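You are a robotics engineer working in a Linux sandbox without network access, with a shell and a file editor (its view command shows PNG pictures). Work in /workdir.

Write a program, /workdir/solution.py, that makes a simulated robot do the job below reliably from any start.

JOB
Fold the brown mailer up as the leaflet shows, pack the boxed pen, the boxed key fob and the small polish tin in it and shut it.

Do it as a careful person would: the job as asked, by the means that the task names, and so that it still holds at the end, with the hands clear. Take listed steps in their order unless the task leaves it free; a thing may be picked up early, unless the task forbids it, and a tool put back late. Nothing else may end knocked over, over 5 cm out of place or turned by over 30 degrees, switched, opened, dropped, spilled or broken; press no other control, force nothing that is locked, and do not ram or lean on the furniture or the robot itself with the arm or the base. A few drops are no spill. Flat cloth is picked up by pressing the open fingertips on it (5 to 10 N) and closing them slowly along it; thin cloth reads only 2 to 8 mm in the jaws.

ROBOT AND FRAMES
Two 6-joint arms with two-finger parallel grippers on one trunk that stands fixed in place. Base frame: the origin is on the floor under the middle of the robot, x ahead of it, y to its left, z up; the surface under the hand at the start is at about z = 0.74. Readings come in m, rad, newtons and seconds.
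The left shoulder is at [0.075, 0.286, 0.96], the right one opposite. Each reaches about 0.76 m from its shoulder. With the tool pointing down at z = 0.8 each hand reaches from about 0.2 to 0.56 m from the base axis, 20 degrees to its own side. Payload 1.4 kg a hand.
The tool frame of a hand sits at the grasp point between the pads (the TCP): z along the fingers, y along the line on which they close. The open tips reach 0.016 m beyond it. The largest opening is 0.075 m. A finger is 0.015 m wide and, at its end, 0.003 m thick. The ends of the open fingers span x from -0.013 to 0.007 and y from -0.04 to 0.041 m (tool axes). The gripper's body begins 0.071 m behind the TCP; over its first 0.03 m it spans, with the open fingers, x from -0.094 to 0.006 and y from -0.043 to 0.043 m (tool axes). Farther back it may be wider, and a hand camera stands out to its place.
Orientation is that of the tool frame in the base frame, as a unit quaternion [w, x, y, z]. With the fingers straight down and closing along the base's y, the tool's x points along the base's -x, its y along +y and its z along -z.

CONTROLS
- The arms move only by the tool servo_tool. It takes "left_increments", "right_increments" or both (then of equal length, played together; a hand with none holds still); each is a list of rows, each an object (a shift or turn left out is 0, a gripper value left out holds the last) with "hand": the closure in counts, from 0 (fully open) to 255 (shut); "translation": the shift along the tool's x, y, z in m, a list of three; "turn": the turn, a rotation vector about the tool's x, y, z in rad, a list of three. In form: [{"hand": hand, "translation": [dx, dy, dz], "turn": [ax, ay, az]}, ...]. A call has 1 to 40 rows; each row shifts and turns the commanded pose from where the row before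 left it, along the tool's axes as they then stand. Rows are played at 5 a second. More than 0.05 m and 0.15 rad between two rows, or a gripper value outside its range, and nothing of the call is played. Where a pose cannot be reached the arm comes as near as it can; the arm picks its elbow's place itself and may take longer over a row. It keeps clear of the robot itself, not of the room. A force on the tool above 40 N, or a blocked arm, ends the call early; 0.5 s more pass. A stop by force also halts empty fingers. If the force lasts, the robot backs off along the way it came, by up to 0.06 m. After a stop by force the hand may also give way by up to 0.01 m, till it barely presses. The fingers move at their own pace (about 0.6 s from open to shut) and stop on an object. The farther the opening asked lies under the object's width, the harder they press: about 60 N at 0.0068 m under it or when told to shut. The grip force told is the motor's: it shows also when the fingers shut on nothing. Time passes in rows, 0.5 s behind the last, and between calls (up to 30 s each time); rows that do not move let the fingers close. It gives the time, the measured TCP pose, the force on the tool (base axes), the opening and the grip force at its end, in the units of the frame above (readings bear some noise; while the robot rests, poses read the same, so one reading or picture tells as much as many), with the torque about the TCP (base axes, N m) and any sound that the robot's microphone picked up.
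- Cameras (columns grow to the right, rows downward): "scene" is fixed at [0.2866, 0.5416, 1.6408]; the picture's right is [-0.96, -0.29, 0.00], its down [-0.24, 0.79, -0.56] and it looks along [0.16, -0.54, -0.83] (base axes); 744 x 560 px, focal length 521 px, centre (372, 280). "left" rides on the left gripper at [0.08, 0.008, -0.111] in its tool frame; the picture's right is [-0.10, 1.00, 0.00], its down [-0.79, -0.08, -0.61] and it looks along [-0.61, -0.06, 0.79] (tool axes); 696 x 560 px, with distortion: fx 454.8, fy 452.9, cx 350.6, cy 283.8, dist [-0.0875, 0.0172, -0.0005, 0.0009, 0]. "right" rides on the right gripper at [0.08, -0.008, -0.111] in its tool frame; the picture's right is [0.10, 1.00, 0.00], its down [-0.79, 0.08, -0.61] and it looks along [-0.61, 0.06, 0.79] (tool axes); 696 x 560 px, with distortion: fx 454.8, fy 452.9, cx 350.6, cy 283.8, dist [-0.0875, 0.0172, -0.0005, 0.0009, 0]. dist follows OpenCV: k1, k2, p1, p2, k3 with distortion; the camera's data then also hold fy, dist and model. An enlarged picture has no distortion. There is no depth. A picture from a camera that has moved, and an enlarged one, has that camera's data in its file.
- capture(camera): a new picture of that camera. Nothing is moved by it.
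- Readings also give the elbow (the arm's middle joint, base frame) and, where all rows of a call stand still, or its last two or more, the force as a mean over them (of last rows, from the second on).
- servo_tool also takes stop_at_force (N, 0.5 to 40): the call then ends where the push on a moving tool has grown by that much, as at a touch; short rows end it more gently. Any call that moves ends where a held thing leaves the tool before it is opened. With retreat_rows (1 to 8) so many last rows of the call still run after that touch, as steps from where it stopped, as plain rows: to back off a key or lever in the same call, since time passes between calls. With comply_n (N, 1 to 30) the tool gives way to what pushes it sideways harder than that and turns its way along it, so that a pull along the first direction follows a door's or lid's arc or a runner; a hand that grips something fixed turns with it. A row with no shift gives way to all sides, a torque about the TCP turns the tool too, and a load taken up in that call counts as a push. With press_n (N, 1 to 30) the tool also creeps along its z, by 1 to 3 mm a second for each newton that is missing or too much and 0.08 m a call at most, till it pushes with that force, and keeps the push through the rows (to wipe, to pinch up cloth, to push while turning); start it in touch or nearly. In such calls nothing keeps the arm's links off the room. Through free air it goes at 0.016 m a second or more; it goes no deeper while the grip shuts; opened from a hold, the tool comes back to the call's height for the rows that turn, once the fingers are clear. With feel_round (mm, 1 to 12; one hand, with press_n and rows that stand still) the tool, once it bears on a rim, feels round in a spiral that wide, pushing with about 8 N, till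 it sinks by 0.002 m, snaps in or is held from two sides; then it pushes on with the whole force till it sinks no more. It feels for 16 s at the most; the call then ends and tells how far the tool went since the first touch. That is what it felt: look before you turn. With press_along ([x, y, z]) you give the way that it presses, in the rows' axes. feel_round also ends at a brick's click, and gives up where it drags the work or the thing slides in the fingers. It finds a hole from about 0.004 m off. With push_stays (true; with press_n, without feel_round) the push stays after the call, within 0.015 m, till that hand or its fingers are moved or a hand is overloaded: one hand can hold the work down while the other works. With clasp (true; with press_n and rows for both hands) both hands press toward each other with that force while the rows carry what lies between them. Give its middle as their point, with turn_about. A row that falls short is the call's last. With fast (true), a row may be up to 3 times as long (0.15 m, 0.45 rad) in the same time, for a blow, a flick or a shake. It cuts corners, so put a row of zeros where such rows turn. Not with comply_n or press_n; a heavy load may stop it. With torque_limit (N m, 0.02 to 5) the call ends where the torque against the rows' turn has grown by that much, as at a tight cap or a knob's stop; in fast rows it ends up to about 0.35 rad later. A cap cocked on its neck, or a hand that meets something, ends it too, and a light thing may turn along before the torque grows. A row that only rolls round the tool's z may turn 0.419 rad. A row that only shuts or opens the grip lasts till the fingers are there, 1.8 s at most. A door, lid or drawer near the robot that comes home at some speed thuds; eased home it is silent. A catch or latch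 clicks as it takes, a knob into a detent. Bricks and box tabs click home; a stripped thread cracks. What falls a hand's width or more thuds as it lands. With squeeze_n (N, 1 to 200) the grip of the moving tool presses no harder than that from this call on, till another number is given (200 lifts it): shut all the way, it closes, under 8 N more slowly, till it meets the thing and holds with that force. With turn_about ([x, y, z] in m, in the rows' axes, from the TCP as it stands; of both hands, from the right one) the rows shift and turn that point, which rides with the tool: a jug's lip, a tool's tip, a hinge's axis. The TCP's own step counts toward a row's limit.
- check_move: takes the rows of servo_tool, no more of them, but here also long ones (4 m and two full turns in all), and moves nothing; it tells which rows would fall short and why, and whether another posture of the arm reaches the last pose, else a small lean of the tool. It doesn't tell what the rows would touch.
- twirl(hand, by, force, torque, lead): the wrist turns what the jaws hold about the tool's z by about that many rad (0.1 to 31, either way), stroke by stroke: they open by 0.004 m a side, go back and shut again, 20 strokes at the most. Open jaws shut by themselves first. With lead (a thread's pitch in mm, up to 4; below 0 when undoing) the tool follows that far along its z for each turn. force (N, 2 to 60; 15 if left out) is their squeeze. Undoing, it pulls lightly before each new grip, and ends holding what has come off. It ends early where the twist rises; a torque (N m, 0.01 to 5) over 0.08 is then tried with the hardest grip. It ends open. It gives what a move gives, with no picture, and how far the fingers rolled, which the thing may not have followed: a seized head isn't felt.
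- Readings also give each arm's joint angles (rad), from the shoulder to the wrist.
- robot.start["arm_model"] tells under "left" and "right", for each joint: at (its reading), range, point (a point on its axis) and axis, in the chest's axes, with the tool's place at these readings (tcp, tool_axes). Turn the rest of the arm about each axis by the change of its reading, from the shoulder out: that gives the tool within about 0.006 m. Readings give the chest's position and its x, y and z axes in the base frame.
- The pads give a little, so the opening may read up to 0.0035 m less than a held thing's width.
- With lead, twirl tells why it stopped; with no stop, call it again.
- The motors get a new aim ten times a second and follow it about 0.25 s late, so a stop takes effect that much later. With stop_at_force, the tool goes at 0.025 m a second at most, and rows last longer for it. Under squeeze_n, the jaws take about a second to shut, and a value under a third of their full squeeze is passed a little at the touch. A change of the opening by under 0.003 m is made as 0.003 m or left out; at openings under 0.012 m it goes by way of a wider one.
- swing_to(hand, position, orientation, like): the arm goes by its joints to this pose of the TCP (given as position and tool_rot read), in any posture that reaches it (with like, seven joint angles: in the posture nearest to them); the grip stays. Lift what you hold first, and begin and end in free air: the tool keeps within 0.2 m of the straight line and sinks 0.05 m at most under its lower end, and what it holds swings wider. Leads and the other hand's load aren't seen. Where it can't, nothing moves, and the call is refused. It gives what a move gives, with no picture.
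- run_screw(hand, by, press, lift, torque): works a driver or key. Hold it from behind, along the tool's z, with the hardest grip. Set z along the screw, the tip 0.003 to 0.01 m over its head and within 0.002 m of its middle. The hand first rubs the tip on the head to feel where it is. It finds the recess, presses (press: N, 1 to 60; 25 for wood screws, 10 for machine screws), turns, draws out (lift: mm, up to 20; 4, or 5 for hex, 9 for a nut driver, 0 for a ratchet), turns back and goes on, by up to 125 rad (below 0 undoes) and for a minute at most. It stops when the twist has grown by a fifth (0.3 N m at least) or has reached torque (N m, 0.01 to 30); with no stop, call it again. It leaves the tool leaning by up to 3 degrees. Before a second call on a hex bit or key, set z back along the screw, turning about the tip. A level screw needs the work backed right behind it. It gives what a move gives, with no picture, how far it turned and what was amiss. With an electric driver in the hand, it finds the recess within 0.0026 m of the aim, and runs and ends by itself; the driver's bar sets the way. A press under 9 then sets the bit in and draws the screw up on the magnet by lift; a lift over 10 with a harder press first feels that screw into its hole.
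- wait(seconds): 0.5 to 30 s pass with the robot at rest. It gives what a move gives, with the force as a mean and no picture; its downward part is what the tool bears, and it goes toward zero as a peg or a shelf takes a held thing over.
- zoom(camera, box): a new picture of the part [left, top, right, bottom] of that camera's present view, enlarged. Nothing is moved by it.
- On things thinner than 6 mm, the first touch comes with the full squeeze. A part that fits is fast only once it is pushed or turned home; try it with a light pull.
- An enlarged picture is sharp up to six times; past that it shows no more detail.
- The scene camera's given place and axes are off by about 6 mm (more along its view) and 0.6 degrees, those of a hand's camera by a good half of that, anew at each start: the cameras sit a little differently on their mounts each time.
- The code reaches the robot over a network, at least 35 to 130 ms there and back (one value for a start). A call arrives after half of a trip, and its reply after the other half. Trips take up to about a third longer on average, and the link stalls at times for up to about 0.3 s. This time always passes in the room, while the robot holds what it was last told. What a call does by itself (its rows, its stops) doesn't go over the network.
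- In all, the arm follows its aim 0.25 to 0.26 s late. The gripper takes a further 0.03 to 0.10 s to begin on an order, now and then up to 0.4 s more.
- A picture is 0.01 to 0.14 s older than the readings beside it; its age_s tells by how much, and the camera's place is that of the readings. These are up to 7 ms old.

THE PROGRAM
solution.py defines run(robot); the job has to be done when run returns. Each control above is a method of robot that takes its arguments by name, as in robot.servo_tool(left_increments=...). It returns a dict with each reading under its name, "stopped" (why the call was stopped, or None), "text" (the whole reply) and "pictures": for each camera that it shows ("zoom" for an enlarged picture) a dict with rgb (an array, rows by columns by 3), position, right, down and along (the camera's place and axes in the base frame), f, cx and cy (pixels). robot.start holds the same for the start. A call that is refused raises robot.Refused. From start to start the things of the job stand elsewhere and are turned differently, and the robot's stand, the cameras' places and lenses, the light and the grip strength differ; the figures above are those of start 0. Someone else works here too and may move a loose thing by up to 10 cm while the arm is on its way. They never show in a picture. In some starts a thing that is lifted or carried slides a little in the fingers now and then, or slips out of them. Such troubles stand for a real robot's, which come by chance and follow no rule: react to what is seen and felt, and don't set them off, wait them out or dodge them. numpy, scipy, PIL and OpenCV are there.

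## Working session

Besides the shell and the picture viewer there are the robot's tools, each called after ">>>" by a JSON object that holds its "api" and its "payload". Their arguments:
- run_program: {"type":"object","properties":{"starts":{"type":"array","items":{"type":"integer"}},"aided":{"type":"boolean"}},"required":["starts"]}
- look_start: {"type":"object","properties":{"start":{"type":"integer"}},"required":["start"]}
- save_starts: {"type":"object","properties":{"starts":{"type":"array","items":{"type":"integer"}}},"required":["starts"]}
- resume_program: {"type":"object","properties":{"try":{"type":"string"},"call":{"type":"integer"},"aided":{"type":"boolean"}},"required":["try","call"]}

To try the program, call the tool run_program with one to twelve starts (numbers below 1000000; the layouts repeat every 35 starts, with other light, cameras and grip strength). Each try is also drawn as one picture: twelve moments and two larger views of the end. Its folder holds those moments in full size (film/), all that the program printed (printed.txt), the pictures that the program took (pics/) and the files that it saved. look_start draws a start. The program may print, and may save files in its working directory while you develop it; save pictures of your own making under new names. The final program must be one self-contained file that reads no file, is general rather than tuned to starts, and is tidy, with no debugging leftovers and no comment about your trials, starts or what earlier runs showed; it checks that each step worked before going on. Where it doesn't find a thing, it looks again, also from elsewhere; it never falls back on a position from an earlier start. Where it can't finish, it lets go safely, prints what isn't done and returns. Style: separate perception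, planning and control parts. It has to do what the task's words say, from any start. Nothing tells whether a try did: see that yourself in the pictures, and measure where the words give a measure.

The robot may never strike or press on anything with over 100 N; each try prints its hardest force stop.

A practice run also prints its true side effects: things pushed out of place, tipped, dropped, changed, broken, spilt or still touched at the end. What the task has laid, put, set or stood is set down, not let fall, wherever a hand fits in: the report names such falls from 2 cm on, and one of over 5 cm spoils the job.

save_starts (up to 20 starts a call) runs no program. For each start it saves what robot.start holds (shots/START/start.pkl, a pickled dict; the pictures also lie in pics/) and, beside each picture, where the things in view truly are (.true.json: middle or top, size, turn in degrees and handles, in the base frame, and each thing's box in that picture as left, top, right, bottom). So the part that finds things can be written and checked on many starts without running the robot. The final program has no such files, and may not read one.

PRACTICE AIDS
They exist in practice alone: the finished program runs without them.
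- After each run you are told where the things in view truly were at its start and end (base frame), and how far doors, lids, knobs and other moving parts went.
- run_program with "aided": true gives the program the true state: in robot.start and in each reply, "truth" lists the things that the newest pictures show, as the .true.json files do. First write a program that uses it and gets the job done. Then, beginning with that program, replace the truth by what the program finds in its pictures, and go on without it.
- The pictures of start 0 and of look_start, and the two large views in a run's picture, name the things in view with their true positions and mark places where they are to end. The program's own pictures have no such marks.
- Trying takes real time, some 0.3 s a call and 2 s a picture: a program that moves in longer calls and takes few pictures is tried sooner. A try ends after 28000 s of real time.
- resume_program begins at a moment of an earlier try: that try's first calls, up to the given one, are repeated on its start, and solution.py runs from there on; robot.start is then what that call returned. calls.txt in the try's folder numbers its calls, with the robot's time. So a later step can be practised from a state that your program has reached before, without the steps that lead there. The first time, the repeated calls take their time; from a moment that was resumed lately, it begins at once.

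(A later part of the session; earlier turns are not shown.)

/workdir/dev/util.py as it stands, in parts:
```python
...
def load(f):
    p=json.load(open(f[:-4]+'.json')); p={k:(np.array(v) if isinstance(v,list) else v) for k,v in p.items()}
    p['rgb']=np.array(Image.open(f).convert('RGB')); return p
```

```bash
cd /workdir; ls; ls dev runs; wc -l dev/*.py solution.py; cat solution.py
```

```text
dev
last.sh
pics
runs
shots
solution.py
start0
tab.py
tab2.py
dev:
__pycache__
arm.py
cal1.pkl
cal1.py
cal2.py
cal3.py
ctl.py
fb.py
fr.py
harness.py
kin.py
model.py
mont.py
prof.py
rect.py
sid.py
sid2.py
tips.py
tips2.py
util.py
vis.py
zero.py

runs:
002_start0
004_start0
005_start17
006_start17
007_start17
007_start5
007_start9
008_start17
009_start17
010_start17
011_start17
012_start17
013_start5
  165 dev/arm.py
   17 dev/cal1.py
   37 dev/cal2.py
    6 dev/cal3.py
   56 dev/ctl.py
    7 dev/fb.py
   16 dev/fr.py
   16 dev/harness.py
   66 dev/kin.py
   61 dev/model.py
    9 dev/mont.py
   15 dev/prof.py
   12 dev/rect.py
   15 dev/sid.py
   10 dev/sid2.py
   19 dev/tips.py
   15 dev/tips2.py
    5 dev/util.py
  121 dev/vis.py
   15 dev/zero.py
   26 solution.py
  709 total
import sys,pickle; sys.path.insert(0,'/workdir/dev')
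from arm import *; from harness import *
@quiet
def run(robot):
    b=Bot(robot);calibrate(b);checkpoint(b,'cal');M=b.M;log=[]
    a=b.arm['left'];cam=(b.scene_fix@b.scene.T)[:3,3];P=np.array([.54,.12,.87]);d=unit(P-cam)
    z=unit(np.cross(d,[0,0,1]));z=z*np.sign(z[0])
    b.swing(left=pose(rz(.35)@DOWN,[.33,.15,.86]),grip={'left':255})
    def tip(R,p): return M@pose(R,p)@pose(p=[0,0,-0.016])
    def rep(tag,pic=True):
        if pic: b.zoom(app(M,[-.10,0.04,.02]),0.08)
        print(tag,b.n,[app(inv(M)@b.arm[h].T,[0,0,.016])*1e3 for h in H],a.force,b.truth['front']['now'] if 0 else b.truth['front wall']['now'],b.truth['brown mailer']['centre'],b.truth['brown mailer']['tilt'])
    Rr=frame([-.2,.6,-.8],x=[0,-1,0])
    Rl=frame([0,0,-1],x=[-1,0,0])
    b.swing(left=tip(Rl,[-.15,.04,.05]),right=tip(Rr,[0.03,-.06,.08]),grip={'left':255,'right':255})
    b.go(left=tip(Rl,[-.15,.04,.01]),right=tip(Rr,[0.03,-.06,.01]),step=.01); b.settle(*H); rep('above')
    b.go(left=tip(Rl,[-.15,.04,-.001]),right=tip(Rr,[0.03,-.06,.0]),step=.003,force={'right':[0,0,-5]}); rep('down')
    b.go(left=tip(Rl,[-.128,.04,-.001]),step=.004); rep('in')
    for an in (10,20,30,45,60):
        an=np.radians(an); r=0.066
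        b.go(left=tip(Rl,[-.0614-r*np.cos(an),.04,-.001+r*np.sin(an)]),step=.004); rep('lift')
    b.go(left=tip(Rl,[-.15,.04,.05]),step=.005); rep('away')
    for u in (-.10,-.085,-.07,-.05,-.03):
        b.go(left=[tip(Rl,[-.15,.04,.004]),tip(Rl,[-.125,.04,.004]),tip(Rl,[u,.04,.03])],step=.01); rep('push')
        b.go(left=tip(Rl,[-.15,.04,.035]),step=.01); rep('away')
    b.call('wait',seconds=20); rep('wait')
```

```bash
cd /workdir; cat dev/arm.py dev/kin.py dev/model.py dev/harness.py
```

```text
import numpy as np
from scipy.optimize import least_squares
from kin import *
from vis import *
H=('left','right')
DOWN=np.array([[-1,0,0],[0,1,0],[0,0,-1.]])
def read_pose(r,h):
    w,x,y,z=r[h+'_tool_rot']; return pose(Ro.from_quat([x,y,z,w]).as_matrix(),r[h+'_position'])
def blend(A,B,t): return pose(A[:3,:3]@rot(t*rotvec(A[:3,:3].T@B[:3,:3])),A[:3,3]+(B[:3,3]-A[:3,3])*t)
def gap(A,B): return np.linalg.norm(B[:3,3]-A[:3,3]),np.linalg.norm(rotvec(A[:3,:3].T@B[:3,:3]))
def line(A,Bs,step=.02,turn=.1):
    out=[]
    for B in Bs:
        d,a=gap(A,B);n=max(1,int(np.ceil(max(d/step,a/turn))))
        out+=[blend(A,B,(k+1)/n) for k in range(n)];A=B
    return out
MASS=[(1,.9,(.08,1.09)),(2,.8,(.2,1.27)),(3,.47,(.38,1.3)),(4,.4,(.42,1.284)),(5,.7,(.48,1.28))]
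FLEX=np.radians([0,.06,.06,.55,.55,0]);PLAY=np.radians([.15,.11,.05,.04,.13,.14])
KP=np.array([80,80,80,10,10,10.])
class Halt(Exception): pass
class Arm:
    def __init__(s,h,r):
        s.h=h;s.c=Chain(h);s.off=np.zeros(6);s.B=np.eye(4);s.X=mount(h);s.obs=[]
        s.cmd=read_pose(r,h);s.qc=s.c.ik(s.cmd)[0];s.side=np.zeros(6);s.way=np.zeros(6);s.q=s.qc.copy();s.fscale=np.ones(6)
        s.update(r);s.goal=s.T.copy();s.trim=np.zeros(6);s.grip=0
    def gravity(s,q):
        L,p,a=s.c.links(q);t=np.zeros(6)
        for i,m,(x,z) in MASS:
            d=app(L[i],[x,.3*s.c.g,z])-p[:i+1];t[:i+1]+=9.81*m*(a[:i+1,1]*d[:,0]-a[:i+1,0]*d[:,1])
        return t
    def friction(s,g): return s.fscale*np.array([7,2.3*abs(g[1]),19,14,15,15])*1e-3
    def update(s,r):
        q=np.delete(np.array(r[s.h+'_joint angles']),2);T=read_pose(r,s.h)
        F,J=s.c.jac(q);W=np.array([1/.0002]*3+[1/.001]*3);e=np.r_[T[:3,3]-F[:3,3],rotvec(T[:3,:3]@F[:3,:3].T)]
        A=J*W[:,None];q=q+np.linalg.solve(A.T@A+np.eye(6)/.0008**2,A.T@(e*W))
        s.way=np.clip(s.way+np.where(np.abs(q-s.q)>.0015,(q-s.q)/PLAY,0),-1,1);s.q=q
        s.width=r[s.h+'_width'];s.force=np.array(r[s.h+'_force'])
    def bent(s): return s.q+FLEX*s.gravity(s.q)-PLAY*s.way
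    @property
    def T(s): return s.B@s.c.fk(s.bent()+s.off)
    def margin(s,T): return s.c.ik(inv(s.B)@T)[1]
    def motor(s,T):
        q=s.c.ik(inv(s.B)@T)[0]-s.off;g=s.gravity(q);return q-FLEX*g,g
    def rows(s,path,force=None,lead=1.):
        """path: true poses; returns servo rows that lead each joint by its friction"""
        out=[];prev=s.motor(s.goal)[0]
        for k,T in enumerate(path):
            q,g=s.motor(T);s.side=np.clip(s.side+(q-prev)/.002,-1,1);prev=q
            side=s.side;push=0
            f=None if force is None else np.asarray(force[k] if np.ndim(force)==2 else force,float)
            if f is not None and f.any():
                tau=s.c.jac(q)[1][:3].T@f;push=tau/KP
            qc=np.clip(q+side*lead*(s.friction(g)+PLAY)+s.trim+push+[0,-.003,-.003,0,0,0],LO+.005,HI-.005)
            out.append(qc)
        s.goal=path[-1];return out
    def fit(s,M):
        sg=np.r_[[.015]*3,[.05]*3,[.012]*3,[.008]*3]
        def make(y): x=y*sg;return x[:6],pose(p=s.c.P[0])@small(x[6:])@pose(p=-s.c.P[0])
        def res(y):
            off,B=make(y);out=[y]
            for q,C,S in s.obs:
                E=inv(C)@B@s.c.fk(q+off)@s.X;out.append(S@np.r_[E[:3,3],rotvec(E[:3,:3])])
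            return np.concatenate(out)
        o=least_squares(res,np.zeros(12),loss='soft_l1',f_scale=2,max_nfev=30);s.off,s.B=make(o.x)
        return np.linalg.norm(res(o.x)[12:].reshape(-1,6),axis=1)
class Bot:
    def __init__(s,robot):
        s.robot=robot;s.r=robot.start;s.arm={h:Arm(h,s.r) for h in H};s.n=0;s.truth={};s.note(s.r)
    def call(s,name,**kw):
        s.n+=1;r=getattr(s.robot,name)(**kw);s.note(r);return r
    def note(s,r):
        for t in r.get('truth',[]) or []: s.truth[t['name'].replace('brown mailer ','')]=t
    def send(s,Q,grip={},**kw):
        """Q: {hand: list of commanded joint vectors}"""
        n=max(len(q) for q in Q.values());seq={h:[] for h in Q};cur={h:s.arm[h].qc for h in Q}
        for k in range(n):
            nx={h:Q[h][min(k,len(Q[h])-1)] for h in Q};m=1
            while True:
                P={h:[s.arm[h].c.fk(cur[h]+(nx[h]-cur[h])*i/m) for i in range(m+1)] for h in Q}
                if all(d<.048 and a<.145 for h in Q for d,a in map(gap,P[h],P[h][1:])): break
                m+=1
            for h in Q:
                gk=grip.get(h);gk=gk[min(k,len(gk)-1)] if isinstance(gk,list) else gk
                seq[h]+=[(T,gk) for T in P[h][1:]]
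            cur=nx
        n=len(next(iter(seq.values())))
        for a0 in range(0,n,40):
            args={}
            for h in Q:
                a=s.arm[h];rows=[]
                for T,gk in seq[h][a0:a0+40]:
                    D=inv(a.cmd)@T;a.cmd=T;row={'translation':D[:3,3].tolist(),'turn':rotvec(D[:3,:3]).tolist()}
                    if gk is not None: row['hand']=a.grip=int(gk)
                    rows.append(row)
                args[h+'_increments']=rows;a.qc=a.c.ik(a.cmd)[0]
            s.r=s.call('servo_tool',**args,**kw)
            for a in s.arm.values(): a.update(s.r)
            short=[v for k,v in s.r.items() if 'out of reach' in k]
            if s.r['stopped'] or short: print('STOPPED',s.n,s.r['stopped'],short);raise Halt(s.r['stopped'] or short[0])
        return s.r
    def follow(s,paths,grip={},force={},**kw):
        for h,p in paths.items():
            m=min(s.arm[h].margin(T) for T in p)
            if m<-.01: print('UNREACH',h,round(m,3),s.n)
        return s.send({h:s.arm[h].rows(p,force.get(h)) for h,p in paths.items()},grip,**kw)
    def go(s,step=.02,turn=.1,grip={},force={},kw={},**t):
        return s.follow({h:line(s.arm[h].goal,v if isinstance(v,list) else [v],step,turn) for h,v in t.items()},grip,force,**kw)
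    def swing_path(s,h,B,dq=.11):
        a=s.arm[h];A=a.goal;qa=a.c.ik(inv(a.B)@A)[0];qb=a.c.ik(inv(a.B)@B)[0]
        n=int(max(np.abs(qb-qa).max()/dq,gap(A,B)[0]/.035))+1;out=[]
        for t in (np.arange(n)+1)/n:
            T=a.B@a.c.fk(qa+(qb-qa)*t);low=A[2,3]+(B[2,3]-A[2,3])*t
            U=T.copy();U[2,3]=max(T[2,3],low);out.append(U if a.margin(U)>=min(0,a.margin(T)) else T)
        return line(A,out[:-1]+[blend(out[-2] if n>1 else A,B,.75),B],.04,.13)
    def swing(s,grip={},**t): return s.follow({h:s.swing_path(h,B) for h,B in t.items()},grip)
    def error(s,h): a=s.arm[h];return a.T[:3,3]-a.goal[:3,3]
    def settle(s,*hands,tol=.0015,tries=4):
        for i in range(tries):
            Q={}
            for h in hands:
                a=s.arm[h]
                if np.linalg.norm(s.error(h))<tol: continue
                q,g=a.motor(a.goal);e=q-(a.q-PLAY*a.way);fr=a.friction(g);lead=a.qc-a.q;qc=a.qc.copy()
                for j in range(6):
                    if abs(e[j])<(.0015 if j<3 else .004): continue
                    sg=np.sign(e[j]);qc[j]=a.q[j]+sg*max(lead[j]*sg,.85*fr[j])+e[j]*.8;a.side[j]=sg
                Q[h]=[qc]
            if not Q: break
            s.send(Q)
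        return i
    def look(s,c): return View(s.call('capture',camera=c)['pictures'][c])
    def zoom(s,P,half):
        v=s.scene;Pc=app(inv(v.T),P);c=v.px(Pc);r=v.f[0]*half/Pc[2]
        b=np.clip([c[0]-r*1.33,c[1]-r,c[0]+r*1.33,c[1]+r],0,[v.w,v.h,v.w,v.h])
        return View(s.call('zoom',camera='scene',box=[int(x) for x in b])['pictures']['zoom'])
def view_pose(a,M,aim,roll,side,dist,tilt0):
    P=app(M,[aim[0],aim[1],0]);az=np.arctan2(*(P-a.c.P[0])[1::-1])
    for tilt in tilt0+np.arange(0,1.4,.1):
        Rc=rz(az)@rot([side,-tilt,0])@DOWN@rz(roll);C=pose(Rc,P-dist*Rc[:,2]);T=C@inv(a.X)
        T=T@pose(p=[-.03,0,0])
        pts=app(T,[[0,0,.016],[.1,0,-.13],[-.09,0,-.08],[-.044,0,-.17]])
        if a.margin(T)>.12 and pts[:,2].min()>TABLE+.07 and pts[:,0].min()>.19: return T
def calibrate(b):
    b.scene=View(b.r['pictures']['scene']);M,_=find_blank(b.scene)
    park={'left':pose(rz(.9)@rot([0,-.3,0])@DOWN,[.29,.60,.97]),'right':pose(rz(-.2)@rot([0,-.3,0])@DOWN,[.36,-.40,.97])}
    b.park=park
    b.swing(**park)
    v=b.zoom(app(M,[.09,0,0]),.28);C,_,rms,n,fr=fit_flat(v,inv(M)@v.T,True,sig=(.012,.02));b.scene_fix=M@C@inv(v.T);b.M=M
    print('scene',n,fr)
    for h in H:
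        a=b.arm[h];g=a.c.g;views=[];raw=[]
        for aim,roll,side,tilt in [((0,.08*g),0,0,.3),((.0,.10*g),1.2*g,.3*g,.1),((.12,.05*g),1.9*g,-.2*g,.2),((.14,0),.5*g,.45*g,.6),((.05,-.08*g),-.5*g,-.4*g,.3),((-.03,-.02*g),-1.3*g,0,0),((.1,.1*g),-.8*g,.3*g,.7)]:
            T=view_pose(a,M,aim,roll,side,.27,tilt)
            if T is None: print('no view');continue
            b.swing(grip={h:0},**{h:T});v=b.look(h);views.append(v);raw.append(a.bent())
        tips=find_tips(views,h);a.X=fit_mount(views[0],tips,h)
        for rnd in range(2):
            a.obs=[];info=[]
            for v,q in zip(views,raw):
                C,Hh,rms,n,fr=fit_flat(v,inv(M)@a.B@a.c.fk(q+a.off)@a.X,rnd==0,(14,9,6,4,3,3) if rnd==0 else (8,5,3,3));info.append((n,round(float(fr),2)))
                if n>50 and fr>.6:
                    cov=np.linalg.inv(Hh+np.eye(6))+np.diag([.0007**2]*3+[.002**2]*3);a.obs.append((q,M@C,np.linalg.cholesky(np.linalg.inv(cov)).T))
            e=a.fit(M)
        a.goal=a.T;print(h,info,e.round(1),np.degrees(a.off).round(1))
        b.swing(**{h:park[h]})
import numpy as np
from scipy.spatial.transform import Rotation as Ro, Slerp

def rot(v): return Ro.from_rotvec(np.asarray(v,float)).as_matrix()
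def rotvec(R): return Ro.from_matrix(R).as_rotvec()
def unit(v): v=np.asarray(v,float); return v/np.linalg.norm(v)
def pose(R=np.eye(3),p=(0,0,0)):
    T=np.eye(4);T[:3,:3]=R;T[:3,3]=p;return T
def inv(T): return pose(T[:3,:3].T,-T[:3,:3].T@T[:3,3])
def app(T,p): return np.asarray(p,float)@T[:3,:3].T+T[:3,3]
def rz(a): return rot([0,0,a])
def axrot(a,q):
    x,y,z=a;K=np.array([[0,-z,y],[z,0,-x],[-y,x,0]]);return np.eye(3)+np.sin(q)*K+(1-np.cos(q))*K@K
def frame(z,x=None,y=None):
    z=unit(z)
    if x is not None: x=np.asarray(x,float);x=unit(x-z*(x@z));y=np.cross(z,x)
    else: y=np.asarray(y,float);y=unit(y-z*(y@z));x=np.cross(y,z)
    return np.c_[x,y,z]
Q0=np.array([0,0,np.pi/2,0,np.pi/2,0])
LO=np.array([-2.583,-1.536,0.035,-1.536,0.035,-2.059]);HI=np.array([3.019,2.059,3.054,1.536,3.107,2.059])
class Chain:
    def __init__(s,h):
        g=1 if h=='left' else -1
        s.g=g
        s.P=np.array([[.06,.3*g,.9191],[.08,.3*g,.96],[.08,.3*g,1.224],[.325,.3*g,1.284],[.399,.3*g,1.284],[.4343,.3*g,1.284]])
        s.A=np.array([[0,0,-g],[0,1,0],[0,1,0],[0,1,0],[0,0,g],[-g,0,0]],float)
        s.T0=pose(np.array([[0,0,1],[0,1,0],[-1,0,0]],float),[.5653,.3*g,1.24])
    def links(s,q):
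        T=np.eye(4);out=[];pts=[];axs=[]
        for i in range(6):
            pts.append(app(T,s.P[i]));axs.append(T[:3,:3]@s.A[i])
            R=axrot(s.A[i],q[i]-Q0[i]);T=T@pose(R,s.P[i]-R@s.P[i]);out.append(T)
        return out,np.array(pts),np.array(axs)
    def fk(s,q): return s.links(q)[0][-1]@s.T0
    def jac(s,q):
        L,p,a=s.links(q);T=L[-1]@s.T0
        return T,np.r_[np.cross(a,T[:3,3]-p).T,a.T]
    def ik(s,T):
        """closed form, elbow up; returns q, margin (rad; negative when out of range)"""
        g=s.g;R=T[:3,:3];z=R[:,2]
        w=T[:3,3]-.044*R[:,0]-.1663*z
        d=w-s.P[0];az=np.arctan2(d[1],d[0]);r=np.hypot(d[0],d[1])-.02;hh=w[2]-.96
        Rl=rz(-az)@R@s.T0[:3,:3].T
        zl=Rl[:,0]
        yaw=np.arcsin(np.clip(zl[1],-1,1));pitch=np.arctan2(-zl[2],zl[0])
        if pitch<-1.5: pitch+=2*np.pi
        Rr=(axrot((0,1,0),pitch)@rz(yaw)).T@Rl
        roll=np.arctan2(Rr[2,1],Rr[1,1])
        r4=r-.074*np.cos(pitch);h4=hh+.074*np.sin(pitch)
        l1=.264;l2=np.hypot(.245,.06);D=np.hypot(r4,h4)
        c=(D*D-l1*l1-l2*l2)/(2*l1*l2);over=max(D-l1-l2,0)
        e=np.arccos(np.clip(c,-1,1))
        q2=np.arctan2(r4,h4)-np.arctan2(l2*np.sin(e),l1+l2*np.cos(e))
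        q3=e+np.arctan2(.06,.245)
        q4=pitch-q2-(q3-np.pi/2)
        q=np.array([-g*az,q2,q3,q4,np.pi/2+g*yaw,-g*roll])
        m=min((q-LO).min(),(HI-q).min(),e-0.25)-over*10
        return q,m
if __name__=='__main__':
    rng=np.random.default_rng(0)
    for h in('left','right'):
        c=Chain(h)
        for i in range(5):
            q=np.array([.5,.5,1.5,.5,1.5,0])+rng.uniform(-.7,.7,6)
            print(np.abs(c.ik(c.fk(q))[0]-q).max())
    print(Chain('left').fk([0.759, 0.264, 1.496, 1.372, 1.56, 0.742]))
import numpy as np
from kin import *
TH=0.003; TABLE=0.74
def _mirror(half): return half+[(u,-v) for u,v in half[::-1]]
def _panels():
    """name: (parent, point on hinge, hinge axis, outline) in the flat blank: u to the lid, v to the left"""
    P={'floor':(None,None,None,_mirror([(-.0614,.1034),(.0614,.1034)]))}
    notch=[(-.1315+.011*np.sin(a),.011*np.cos(a)) for a in (0,.52,1.05)]
    P['front']=('floor',(-.0614,0),(0,1,0),_mirror(notch[::-1]+[(-.1315,.0998),(-.0614,.0998)])+[(-.1205,0)])
    P['back']=('floor',(.0614,0),(0,-1,0),_mirror([(.0614,.0998),(.1327,.0998)]))
    P['lid']=('back',(.1327,0),(0,-1,0),_mirror([(.1327,.0924),(.2513,.0924)]))
    P['tuck']=('lid',(.2513,0),(0,-1,0),_mirror([(.2513,.0874)]+[(.293+.023*np.sin(a),.0644+.023*np.cos(a)) for a in np.linspace(0,np.pi/2,5)]))
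    ear=[(.0647,.0998),(.0647,.153),(.0683,.1568),(.114,.1568),(.1273,.1323),(.130,.0998)]
    wing=[(.135,.0924),(.136,.1005),(.140,.110),(.147,.1205),(.156,.1312),(.183,.1535),(.2223,.1535),(.2443,.0924)]
    for s,g in (('L',1),('R',-1)):
        f=lambda pts,k=1:[(k*u,g*v) for u,v in pts]
        ax=(g,0,0)
        P['fear'+s]=('front',(0,g*.0998),ax,f(ear,-1))
        P['bear'+s]=('back',(0,g*.0998),ax,f(ear))
        P['wing'+s]=('lid',(0,g*.0924),ax,f(wing))
        P['outer'+s]=('floor',(0,g*.1034),ax,f([(-.0625,.1034),(-.0625,.1742),(.0625,.1742),(.0625,.1034)]))
        P['top'+s]=('outer'+s,(0,g*.1742),ax,f([(-.0585,.1742),(-.0585,.181),(.0585,.181),(.0585,.1742)]))
        P['inner'+s]=('top'+s,(0,g*.181),ax,f([(-.0585,.181),(-.0553,.249),(.0553,.249),(.0585,.181)]))
    out={}
    for n,(par,h,ax,poly) in P.items():
        poly=np.array(poly,float)
        if np.sum(poly[:,0]*np.roll(poly[:,1],-1)-poly[:,1]*np.roll(poly[:,0],-1))<0: poly=poly[::-1]
        out[n]=(par,None if h is None else np.array([h[0],h[1],TH/2]),ax,poly)
    return out
PANELS=_panels()
SLOTS=[np.array([(a*.0193,g*.0943),(a*.045,g*.0943),(a*.045,g*.099),(a*.0193,g*.099)]) for a in (1,-1) for g in (1,-1)]
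def panel_poses(ang):
    T={}
    for n,(par,h,ax,_) in PANELS.items():
        if par is None: T[n]=np.eye(4);continue
        R=axrot(ax,np.radians(ang.get(n,0.)));T[n]=T[par]@pose(R,h-R@h)
    return T
def inside(poly,p):
    a=poly[None];b=np.roll(poly,-1,0)[None];x=p[:,None,0];y=p[:,None,1]
    c=((a[...,1]>y)!=(b[...,1]>y))&(x<a[...,0]+(y-a[...,1])*(b[...,0]-a[...,0])/(b[...,1]-a[...,1]+1e-12))
    return c.sum(1)%2==1
def edge_samples(poly,gap=.005,trim=.0015):
    pts=[];nrm=[]
    for a,b in zip(poly,np.roll(poly,-1,0)):
        L=np.linalg.norm(b-a)
        if L<2*trim+.001: continue
        d=(b-a)/L;n=max(1,int(L/gap))
        for t in trim+(np.arange(n)+.5)/n*(L-2*trim): pts.append(a+d*t);nrm.append((d[1],-d[0]))
    return np.array(pts),np.array(nrm)
def flat_edges():
    pts=[];nrm=[]
    for n,(_,_,_,poly) in PANELS.items():
        p,q=edge_samples(poly);keep=np.ones(len(p),bool)
        for m,(_,_,_,o) in PANELS.items():
            if m!=n: keep&=~inside(o,p+q*.0008)
        if n.startswith('inner'): keep&=~((np.abs(p[:,1])>.248)&(np.abs(p[:,0])>.019)&(np.abs(p[:,0])<.046))
        pts.append(p[keep]);nrm.append(q[keep])
    for s in SLOTS:
        p,q=edge_samples(s,.004,.001);q=q*np.sign(((s.mean(0)-p)*q).sum(1))[:,None];pts.append(p);nrm.append(q)
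    p=np.concatenate(pts);q=np.concatenate(nrm)
    return np.c_[p,np.full(len(p),TH)],np.c_[q,np.zeros(len(q))]
import pickle,json,os,numpy as np
np.set_printoptions(precision=1,suppress=True,linewidth=220)
def checkpoint(b,name):
    r=b.robot;b.robot=None;pickle.dump(b,open(f'ck_{name}.pkl','wb'));b.robot=r;print('CK',name,b.n)
def restore(robot,path):
    b=pickle.load(open('/workdir/runs/'+path,'rb'));b.robot=robot;b.r=robot.start;return b
import sys,traceback,functools
def quiet(f):
    @functools.wraps(f)
    def g(robot):
        out=sys.stdout;sys.stdout=open('log.txt','w',buffering=1)
        try: f(robot)
        except Exception as e:
            print(''.join(traceback.format_exception(e)[-4:])[-900:]);out.write('EXC '+repr(e)[:200]+'\n')
        finally: sys.stdout=out
    return g
```

```bash
cd /workdir; cat dev/vis.py; cat last.sh; cat dev/mont.py
```

```text
import numpy as np,cv2
from kin import *
from model import *
FLAT_P,FLAT_N=flat_edges()
class View:
    def __init__(s,pic):
        s.T=pose(np.linalg.svd(np.c_[pic['right'],pic['down'],pic['along']])[0]@np.linalg.svd(np.c_[pic['right'],pic['down'],pic['along']])[2],pic['position'])
        s.f=np.array([pic['f'],pic.get('fy',pic['f'])]);s.c=np.array([pic['cx'],pic['cy']])-.5
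        rgb=np.ascontiguousarray(pic['rgb'])
        s.valid=np.ones(rgb.shape[:2],np.uint8)
        if pic.get('dist') is not None and np.any(pic['dist']):
            K=np.array([[s.f[0],0,s.c[0]],[0,s.f[1],s.c[1]],[0,0,1]])
            rgb=cv2.undistort(rgb,K,np.asarray(pic['dist'],float))
        s.rgb=rgb;s.h,s.w=rgb.shape[:2]
        x=cv2.GaussianBlur(rgb.astype(np.float32),(0,0),.8);s.x=x
        s.F=x[...,0]-x[...,2]
        g=cv2.GaussianBlur(x,(0,0),1.2)
        dark=((g.max(2)<110)&(g[...,0]-g[...,2]<.16*g.max(2)+4)).astype(np.uint8)
        s.dark=cv2.morphologyEx(dark,cv2.MORPH_OPEN,np.ones((9,9),np.uint8))
        s.hidden=cv2.dilate(s.dark,np.ones((11,11),np.uint8))
        s.hidden[:3]=s.hidden[-3:]=1;s.hidden[:,:3]=s.hidden[:,-3:]=1
    def px(s,Pc): return Pc[...,:2]/np.maximum(Pc[...,2:],1e-3)*s.f+s.c
    def at(s,img,p,border=0):
        p=np.asarray(p,np.float32);sh=p.shape[:-1]
        if p.ndim==2: p=p[None]
        o=cv2.remap(img,p[...,0].copy(),p[...,1].copy(),cv2.INTER_LINEAR,borderMode=cv2.BORDER_CONSTANT,borderValue=border)
        return o.reshape(sh+img.shape[2:])
def small(x): return pose(rot(x[3:6]),x[:3])
def fit_flat(v,C,coarse=True,ranges=(14,9,6,4,3,3),sig=(.012,.08)):
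    """C: camera pose in the blank's frame; returns the refined pose, information, rms, count"""
    C0=C.copy()
    if coarse:
        Fb=cv2.GaussianBlur(np.where(v.dark>0,0,v.F).astype(np.float32),(0,0),4);ok=1-cv2.dilate(v.dark,np.ones((21,21),np.uint8))
        gx=np.clip(cv2.Sobel(Fb,cv2.CV_32F,1,0)/8,-5,5)*ok;gy=np.clip(cv2.Sobel(Fb,cv2.CV_32F,0,1)/8,-5,5)*ok
        best=(-1e9,C)
        sh=np.arange(-72,73,4);S=np.stack(np.meshgrid(sh,sh),-1).reshape(-1,1,2)
        for roll in np.radians([-6,-4,-2,0,2,4,6]):
            Cr=C0@pose(rz(roll));Pc=app(inv(Cr),FLAT_P);p=v.px(Pc);n=v.px(app(inv(Cr),FLAT_P+FLAT_N*1e-3))-p
            k=(Pc[:,2]>.03)&(p[:,0]>-40)&(p[:,0]<v.w+40)&(p[:,1]>-40)&(p[:,1]<v.h+40)
            p=p[k];n=n[k]/np.linalg.norm(n[k],axis=1)[:,None]
            sc=-(v.at(gx,p+S)*n[:,0]+v.at(gy,p+S)*n[:,1]).sum(1);i=sc.argmax()
            if sc[i]>best[0]: best=(sc[i],Cr@pose(rot([S[i,0,1]/v.f[1],-S[i,0,0]/v.f[0],0])))
        C=best[1]
    W0=np.diag([1/sig[0]**2]*3+[1/sig[1]**2]*3)
    tang=np.c_[-FLAT_N[:,1],FLAT_N[:,0],FLAT_N[:,2]]
    for rg in ranges:
        Pc=app(inv(C),FLAT_P);p=v.px(Pc);t=v.px(app(inv(C),FLAT_P+tang*1e-3))-p
        n=np.c_[t[:,1],-t[:,0]];n/=np.linalg.norm(n,axis=1)[:,None]+1e-9
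        n*=np.sign(((v.px(app(inv(C),FLAT_P+FLAT_N*1e-3))-p)*n).sum(1))[:,None]
        k=(Pc[:,2]>.03)&(v.at(v.hidden,p,1)==0)
        if k.sum()<12: return C,np.zeros((6,6)),9,0,0
        Pc=Pc[k];p=p[k];n=n[k]
        d=np.arange(-rg-1,rg+1.01,.5);q=p[:,None]+d[None,:,None]*n[:,None]
        f=v.at(v.F,q);g=(f[:,:-4]-f[:,4:])*(v.at(v.hidden,q,1)[:,2:-2]==0);d=d[2:-2]
        i=np.clip((g*np.exp(-.5*(d/(rg*1.2))**2)).argmax(1),1,len(d)-2);r=np.arange(len(i))
        a,b,c=g[r,i-1],g[r,i],g[r,i+1];off=d[i]+.5*np.clip(.5*(a-c)/np.minimum(a-2*b+c,-1e-6),-1,1)
        good=b>8
        z=Pc[:,2];J3=np.c_[n[:,0]*v.f[0]/z,n[:,1]*v.f[1]/z,-(n[:,0]*v.f[0]*Pc[:,0]+n[:,1]*v.f[1]*Pc[:,1])/z**2]
        J=np.c_[-J3,np.cross(J3,Pc)]
        D=inv(C0)@C;x0=np.r_[D[:3,3],rotvec(D[:3,:3])];x=np.zeros(6)
        for it in range(6):
            e=off-J@x;w=good/(1+(e/max(rg/4,.7))**2)**2/max(rg/3,1)**2/2
            Hh=J.T@(J*w[:,None]);x=np.linalg.solve(Hh+W0,J.T@(w*off)-W0@x0)
        C=C@small(x)
    e=off-J@x;inl=good&(np.abs(e)<1.5)
    return C,Hh,float(np.sqrt(np.mean(e[inl]**2))) if inl.any() else 9,int(inl.sum()),inl.mean()
def draw_flat(v,C):
    im=v.rgb.copy();Pc=app(inv(C),FLAT_P)
    for p in v.px(Pc[Pc[:,2]>.02]): cv2.circle(im,tuple(int(round(a*8)) for a in np.clip(p,-9e3,9e3)),10,(0,255,255),-1,cv2.LINE_AA,3)
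    return im
def mount(h):
    g=1 if h=='left' else -1
    z=unit([-.6092,-.0595*g,.7908]);x=unit([-.0975*g,.9952,0])
    return pose(frame(z,x=x),[.0805,.0078*g,-.111])
APEX=np.array([.0068,.0388,.0145])
def find_tips(views,h):
    """pixel places of the two open fingertips"""
    v=views[0];g=np.mean([w.x.max(2) for w in views],0);out=[]
    for s in(-1,1):
        p=v.px(app(inv(mount(h)),APEX*[1,s,1])).round().astype(int)
        roi=g[p[1]-40:p[1]+110,p[0]-70:p[0]+70]
        body=np.median(roi[120:145,70+s*30-5:70+s*30+5]);bg=np.median(roi[:12])
        if bg<body*1.4: return None
        m=(roi<(body+bg)/2).astype(np.uint8);m=cv2.morphologyEx(m,cv2.MORPH_OPEN,np.ones((3,3),np.uint8))
        n,lab=cv2.connectedComponents(m);k=lab[135,70+s*30]
        if k==0: return None
        m=lab==k;top=np.nonzero(m.any(1))[0][0]
        if top<3: return None
        x0=int(np.nonzero(m[top:top+3])[1].mean())
        if not 12<x0<128: return None
        sub=roi[top-3:top+6,x0-11:x0+12];bg=np.median(roi[max(top-7,0):top-2,x0-11:x0+12]);body=roi[top+5:top+9,x0-3:x0+4].min()
        a=np.clip((bg-sub)/(bg-body)*1.3-.15,0,1);wd=a.sum(1)
        cum=np.r_[0,np.cumsum(wd)];y=np.interp(12,cum,np.arange(len(cum)))-.5-2.3
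        if not 25<cum[-1]<90: return None
        r=int(round(y+2));x=(a[max(r-1,0):r+2].sum(0)*np.arange(23)).sum()/a[max(r-1,0):r+2].sum()
        out.append([p[0]-70+x0-11+x,p[1]-40+top-3+y])
    return np.array(out)
def fit_mount(v,tips,h):
    X=mount(h);P=APEX*[[1,-1,1],[1,1,1]];sg=np.r_[[.003]*3,[.005]*3];x=np.zeros(6)
    f=lambda x:(v.px(app(inv(X@small(x*sg)),P))-tips).ravel()/.5
    for _ in range(3):
        e=f(x);J=np.array([(f(x+1e-3*d)-e)/1e-3 for d in np.eye(6)]).T
        x=x-np.linalg.solve(J.T@J+np.eye(6),J.T@e+x)
    return X@small(x*sg)
def plane_pose(x,y,yaw): return pose(rz(yaw),[x,y,TABLE])
def find_blank(v,C=None):
    """search the table top for the flat blank; returns its pose"""
    C=v.T if C is None else C
    s=.005;X,Y=np.meshgrid(np.arange(-.15,1.05,s),np.arange(-.55,.95,s),indexing='ij')
    p=v.px(app(inv(C),np.stack([X,Y,0*X+TABLE+TH],-1)))
    x=v.at(cv2.GaussianBlur(v.x,(0,0),1.),p);c=(x[...,0]-x[...,2])/(x.sum(2)+30)
    ok=(x.sum(2)>120)
    n=150;best=(-1e9,)
    gx=np.clip(cv2.Sobel(c,cv2.CV_32F,0,1),-.2,.2);gy=np.clip(cv2.Sobel(c,cv2.CV_32F,1,0),-.2,.2)
    ok=cv2.erode(ok.astype(np.uint8),np.ones((3,3)));gx=cv2.GaussianBlur(gx*ok,(0,0),1);gy=cv2.GaussianBlur(gy*ok,(0,0),1)
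    for a in np.radians(np.arange(-90,91,2.)):
        R=rz(a);P=np.round(FLAT_P@R.T/s).astype(int)+n//2;N=FLAT_N@R.T
        tx=np.zeros((n,n),np.float32);ty=tx.copy();np.add.at(tx,(P[:,0],P[:,1]),-N[:,0]);np.add.at(ty,(P[:,0],P[:,1]),-N[:,1])
        sc=cv2.matchTemplate(gx,tx,cv2.TM_CCORR)+cv2.matchTemplate(gy,ty,cv2.TM_CCORR);i,j=np.unravel_index(sc.argmax(),sc.shape)
        if sc[i,j]>best[0]: best=(sc[i,j],plane_pose(X[i+n//2,0],Y[0,j+n//2],a))
    return best[1],best[0]
#!/bin/bash
d=$(ls -d /workdir/runs/* | tail -1); echo $d; cat $d/log.txt
import sys,glob
from PIL import Image,ImageDraw
# usage: mont.py out cols width files...
out,cols,w=sys.argv[1],int(sys.argv[2]),int(sys.argv[3]); fs=sys.argv[4:]
ims=[Image.open(f).convert('RGB') for f in fs]; h=int(w*ims[0].size[1]/ims[0].size[0])
W=Image.new('RGB',(cols*w,((len(ims)+cols-1)//cols)*h))
for k,i in enumerate(ims):
    i=i.resize((w,h),Image.LANCZOS); ImageDraw.Draw(i).text((3,3),fs[k].split('/')[-1][:-4],fill=(255,255,0)); W.paste(i,((k%cols)*w,(k//cols)*h))
W.save(out)
```

View /workdir/start0/pics/000_scene.png

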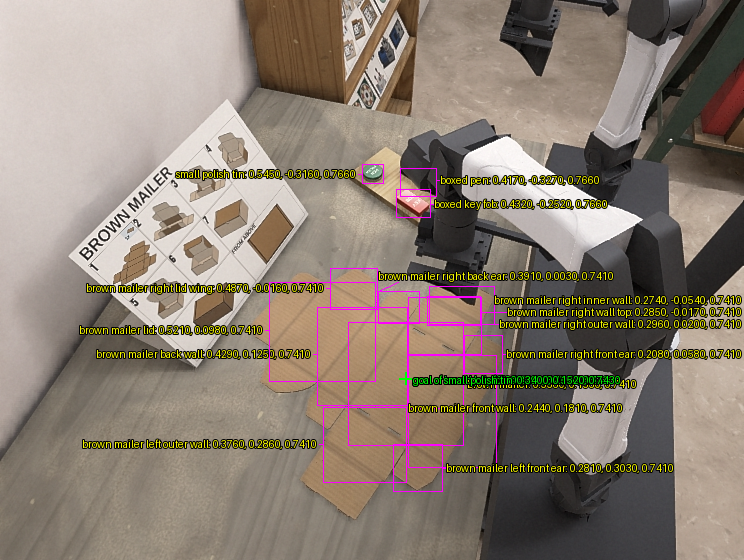

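```bash
cd /workdir; ls runs/013_start5 runs/013_start5/*; cat runs/013_start5/log.txt; cat runs/013_start5/calls.txt | tail -8; python3 - <<'E'
import json
d=json.load(open('shots/5/pics/000_scene.true.json')) if __import__('os').path.exists('shots/5/pics/000_scene.true.json') else None
print(str(d)[:3000])
E
ls shots/5 shots/5/pics
```

```text
runs/013_start5/calls.txt
runs/013_start5/ck_cal.pkl
runs/013_start5/film.png
runs/013_start5/log.txt
runs/013_start5/printed.txt
runs/013_start5/solution.py

runs/013_start5:
calls.txt
ck_cal.pkl
film
film.png
log.txt
pics
printed.txt
solution.py

runs/013_start5/film:
00_0s.png
01_5s.png
02_13s.png
03_19s.png
04_24s.png
05_30s.png
06_30s.png
07_35s.png
08_42s.png
09_52s.png
10_58s.png
11_60s.png

runs/013_start5/pics:
000_left.json
000_left.png
000_right.json
000_right.png
000_scene.json
000_scene.png
003_zoom.json
003_zoom.png
005_left.json
005_left.png
008_left.json
008_left.png
010_left.json
010_left.png
013_left.json
013_left.png
018_right.json
018_right.png
020_right.json
020_right.png
023_right.json
023_right.png
025_right.json
025_right.png
037_zoom.json
037_zoom.png
scene 480 1.0
no view
no view
no view
left [(191, 0.96), (143, 0.97), (137, 0.78), (117, 0.93)] [2.5 2.6 2.5 3. ] [-0.6  0.2 -0.9 -1.1 -2.6  3.7]
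no view
no view
no view
right [(172, 0.97), (121, 0.79), (171, 0.83), (139, 0.97)] [1.8 1.9 2.9 1.9] [ 0.2  0.3 -0.2  2.2 -0.4 -0.3]
CK cal 20
above 28 [array([-149.5,   39.8,    9.9]), array([ 28.3, -60.6,   7.4])] [-3.   0.6  1.5] 0.0 [0.372, 0.098, 0.741] 0
STOPPED 29 None ["row 3 (row 3: the arm would meet the robot's body; short by 0.006 m and 0.017 rad)"]
  File "/workdir/dev/arm.py", line 107, in go
    return s.follow({h:line(s.arm[h].goal,v if isinstance(v,list) else [v],step,turn) for h,v in t.items()},grip,force,**kw)
           ~~~~~~~~^^^^^^^^^^^^^^^^^^^^^^^^^^^^^^^^^^^^^^^^^^^^^^^^^^^^^^^^^^^^^^^^^^^^^^^^^^^^^^^^^^^^^^^^^^^^^^^^^^^^^^^^^
  File "/workdir/dev/arm.py", line 105, in follow
    return s.send({h:s.arm[h].rows(p,force.get(h)) for h,p in paths.items()},grip,**kw)
           ~~~~~~^^^^^^^^^^^^^^^^^^^^^^^^^^^^^^^^^^^^^^^^^^^^^^^^^^^^^^^^^^^^^^^^^^^^^^
  File "/workdir/dev/arm.py", line 99, in send
    if s.r['stopped'] or short: print('STOPPED',s.n,s.r['stopped'],short);raise Halt(s.r['stopped'] or short[0])
                                                                          ^^^^^^^^^^^^^^^^^^^^^^^^^^^^^^^^^^^^^^
arm.Halt: row 3 (row 3: the arm would meet the robot's body; short by 0.006 m and 0.017 rad)

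22 52.4 s servo_tool
23 54.6 s servo_tool
24 55.7 s servo_tool
25 56.5 s servo_tool
26 57.4 s servo_tool
27 58.2 s servo_tool
28 58.3 s zoom
29 59.6 s servo_tool
{'time_s': 0.0, 'things': [{'name': 'brown mailer', 'centre': [0.372, 0.098, 0.741], 'size': [0.206, 0.123, 0.003], 'yaw': -78.0, 'tilt': 0, 'foot_top_z': [0.74, 0.743], 'box': [371, 293, 471, 408]}, {'name': 'boxed pen', 'centre': [0.541, -0.26, 0.766], 'size': [0.034, 0.14, 0.016], 'yaw': -114.0, 'tilt': 0, 'foot_top_z': [0.758, 0.774], 'box': [299, 175, 366, 210]}, {'name': 'brown mailer inside', 'top': [0.376, 0.099, 0.743], 'size': [0.162, 0.096], 'yaw': -78.0}, {'name': 'boxed key fob', 'centre': [0.529, -0.336, 0.766], 'size': [0.036, 0.07, 0.016], 'yaw': -114.0, 'tilt': 0, 'foot_top_z': [0.758, 0.774], 'box': [321, 157, 357, 180]}, {'name': 'small polish tin', 'centre': [0.413, -0.277, 0.766], 'size': [0.048, 0.048, 0.016], 'yaw': -114.0, 'tilt': 0, 'foot_top_z': [0.758, 0.774], 'box': [382, 177, 404, 198]}, {'name': 'brown mailer front wall', 'centre': [0.278, 0.078, 0.741], 'moves': 'turns', 'axis': [-0.21, 0.98, 0.0], 'pivot': [0.312, 0.085, 0.741], 'now': 0.0, 'shut_open': [90.0, 0.0], 'box': [437, 288, 512, 392]}, {'name': 'brown mailer right front ear', 'centre': [0.306, -0.047, 0.741], 'handles': [[0.315, -0.067, 0.741]], 'moves': 'turns', 'axis': [-0.98, -0.21, 0.0], 'pivot': [0.298, -0.02, 0.741], 'now': -0.0, 'shut_open': [90.0, 0.0], 'box': [431, 267, 472, 294]}, {'name': 'brown mailer left front ear', 'centre': [0.251, 0.202, 0.741], 'handles': [[0.25, 0.225, 0.741]], 'moves': 'turns', 'axis': [0.98, 0.21, 0.0], 'pivot': [0.255, 0.175, 0.741], 'now': -0.0, 'shut_open': [90.0, 0.0], 'box': [472, 384, 516, 424]}, {'name': 'brown mailer right outer wall', 'centre': [0.402, -0.037, 0.741], 'moves':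 'turns', 'axis': [-0.98, -0.21, 0.0], 'pivot': [0.394, -0.003, 0.741], 'now': 0.0, 'shut_open': [90.0, 0.0], 'box': [363, 264, 436, 304]}, {'name': 'brown mailer right wall top', 'centre': [0.41, -0.075, 0.741], 'moves': 'turns', 'axis': [-0.98, -0.21, 0.0], 'pivot': [0.409, -0.072, 0.741], 'now': 0.0, 'shut_open': [90.0, 0.0], 'box': [365, 262, 425, 274]}, {'name': 'brown mailer left outer wall', 'centre': [0.342, 0.234, 0.741], 'moves': 'turns', 'axis': [0.98, 0.21, 0.0], 'pivot': [0.35, 0.199, 0.741], 'now': 0.0, 'shut_open': [90.0, 0.0], 'box': [397, 393, 486, 451]}, {'name': 'brown mailer back wall', 'centre': [0.467, 0.119, 0.741], 'moves': 'turns', 'axis': [0.21, -0.98, 0.0], 'pivot': [0.432, 0.111, 0.741], 'now': -0.0, 'shut_open': [90.0, 0.0], 'box': [333, 306, 397, 415]}, {'name': 'brown mailer right inner wall', 'centre': [0.418, -0.113, 0.741], 'handles': [[0.424, -0.139, 0.741]], 'moves': 'turns', 'axis': [-0.98, -0.21, 0.0], 'pivot': [0.411, -0.079, 0.741], 'now': 0.0, 'shut_open': [90.0, 0.0], 'box': [359, 236, 424, 272]}, {'name': 'brown mailer left wall top', 'centre': [0.334, 0.272, 0.741], 'moves': 'turns', 'axis': [0.98, 0.21, 0.0], 'pivot': [0.335, 0.269, 0.741], 'now': 0.0, 'shut_open': [90.0, 0.0], 'box': [410, 435, 485, 454]}, {'name': 'brown mailer right back ear', 'centre': [0.493, -0.006, 0.741], 'handles': [[
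shots/5:
pics
start.pkl

shots/5/pics:
000_left.json
000_left.png
000_left.true.json
000_right.json
000_right.png
000_right.true.json
000_scene.json
000_scene.png
000_scene.true.json
```

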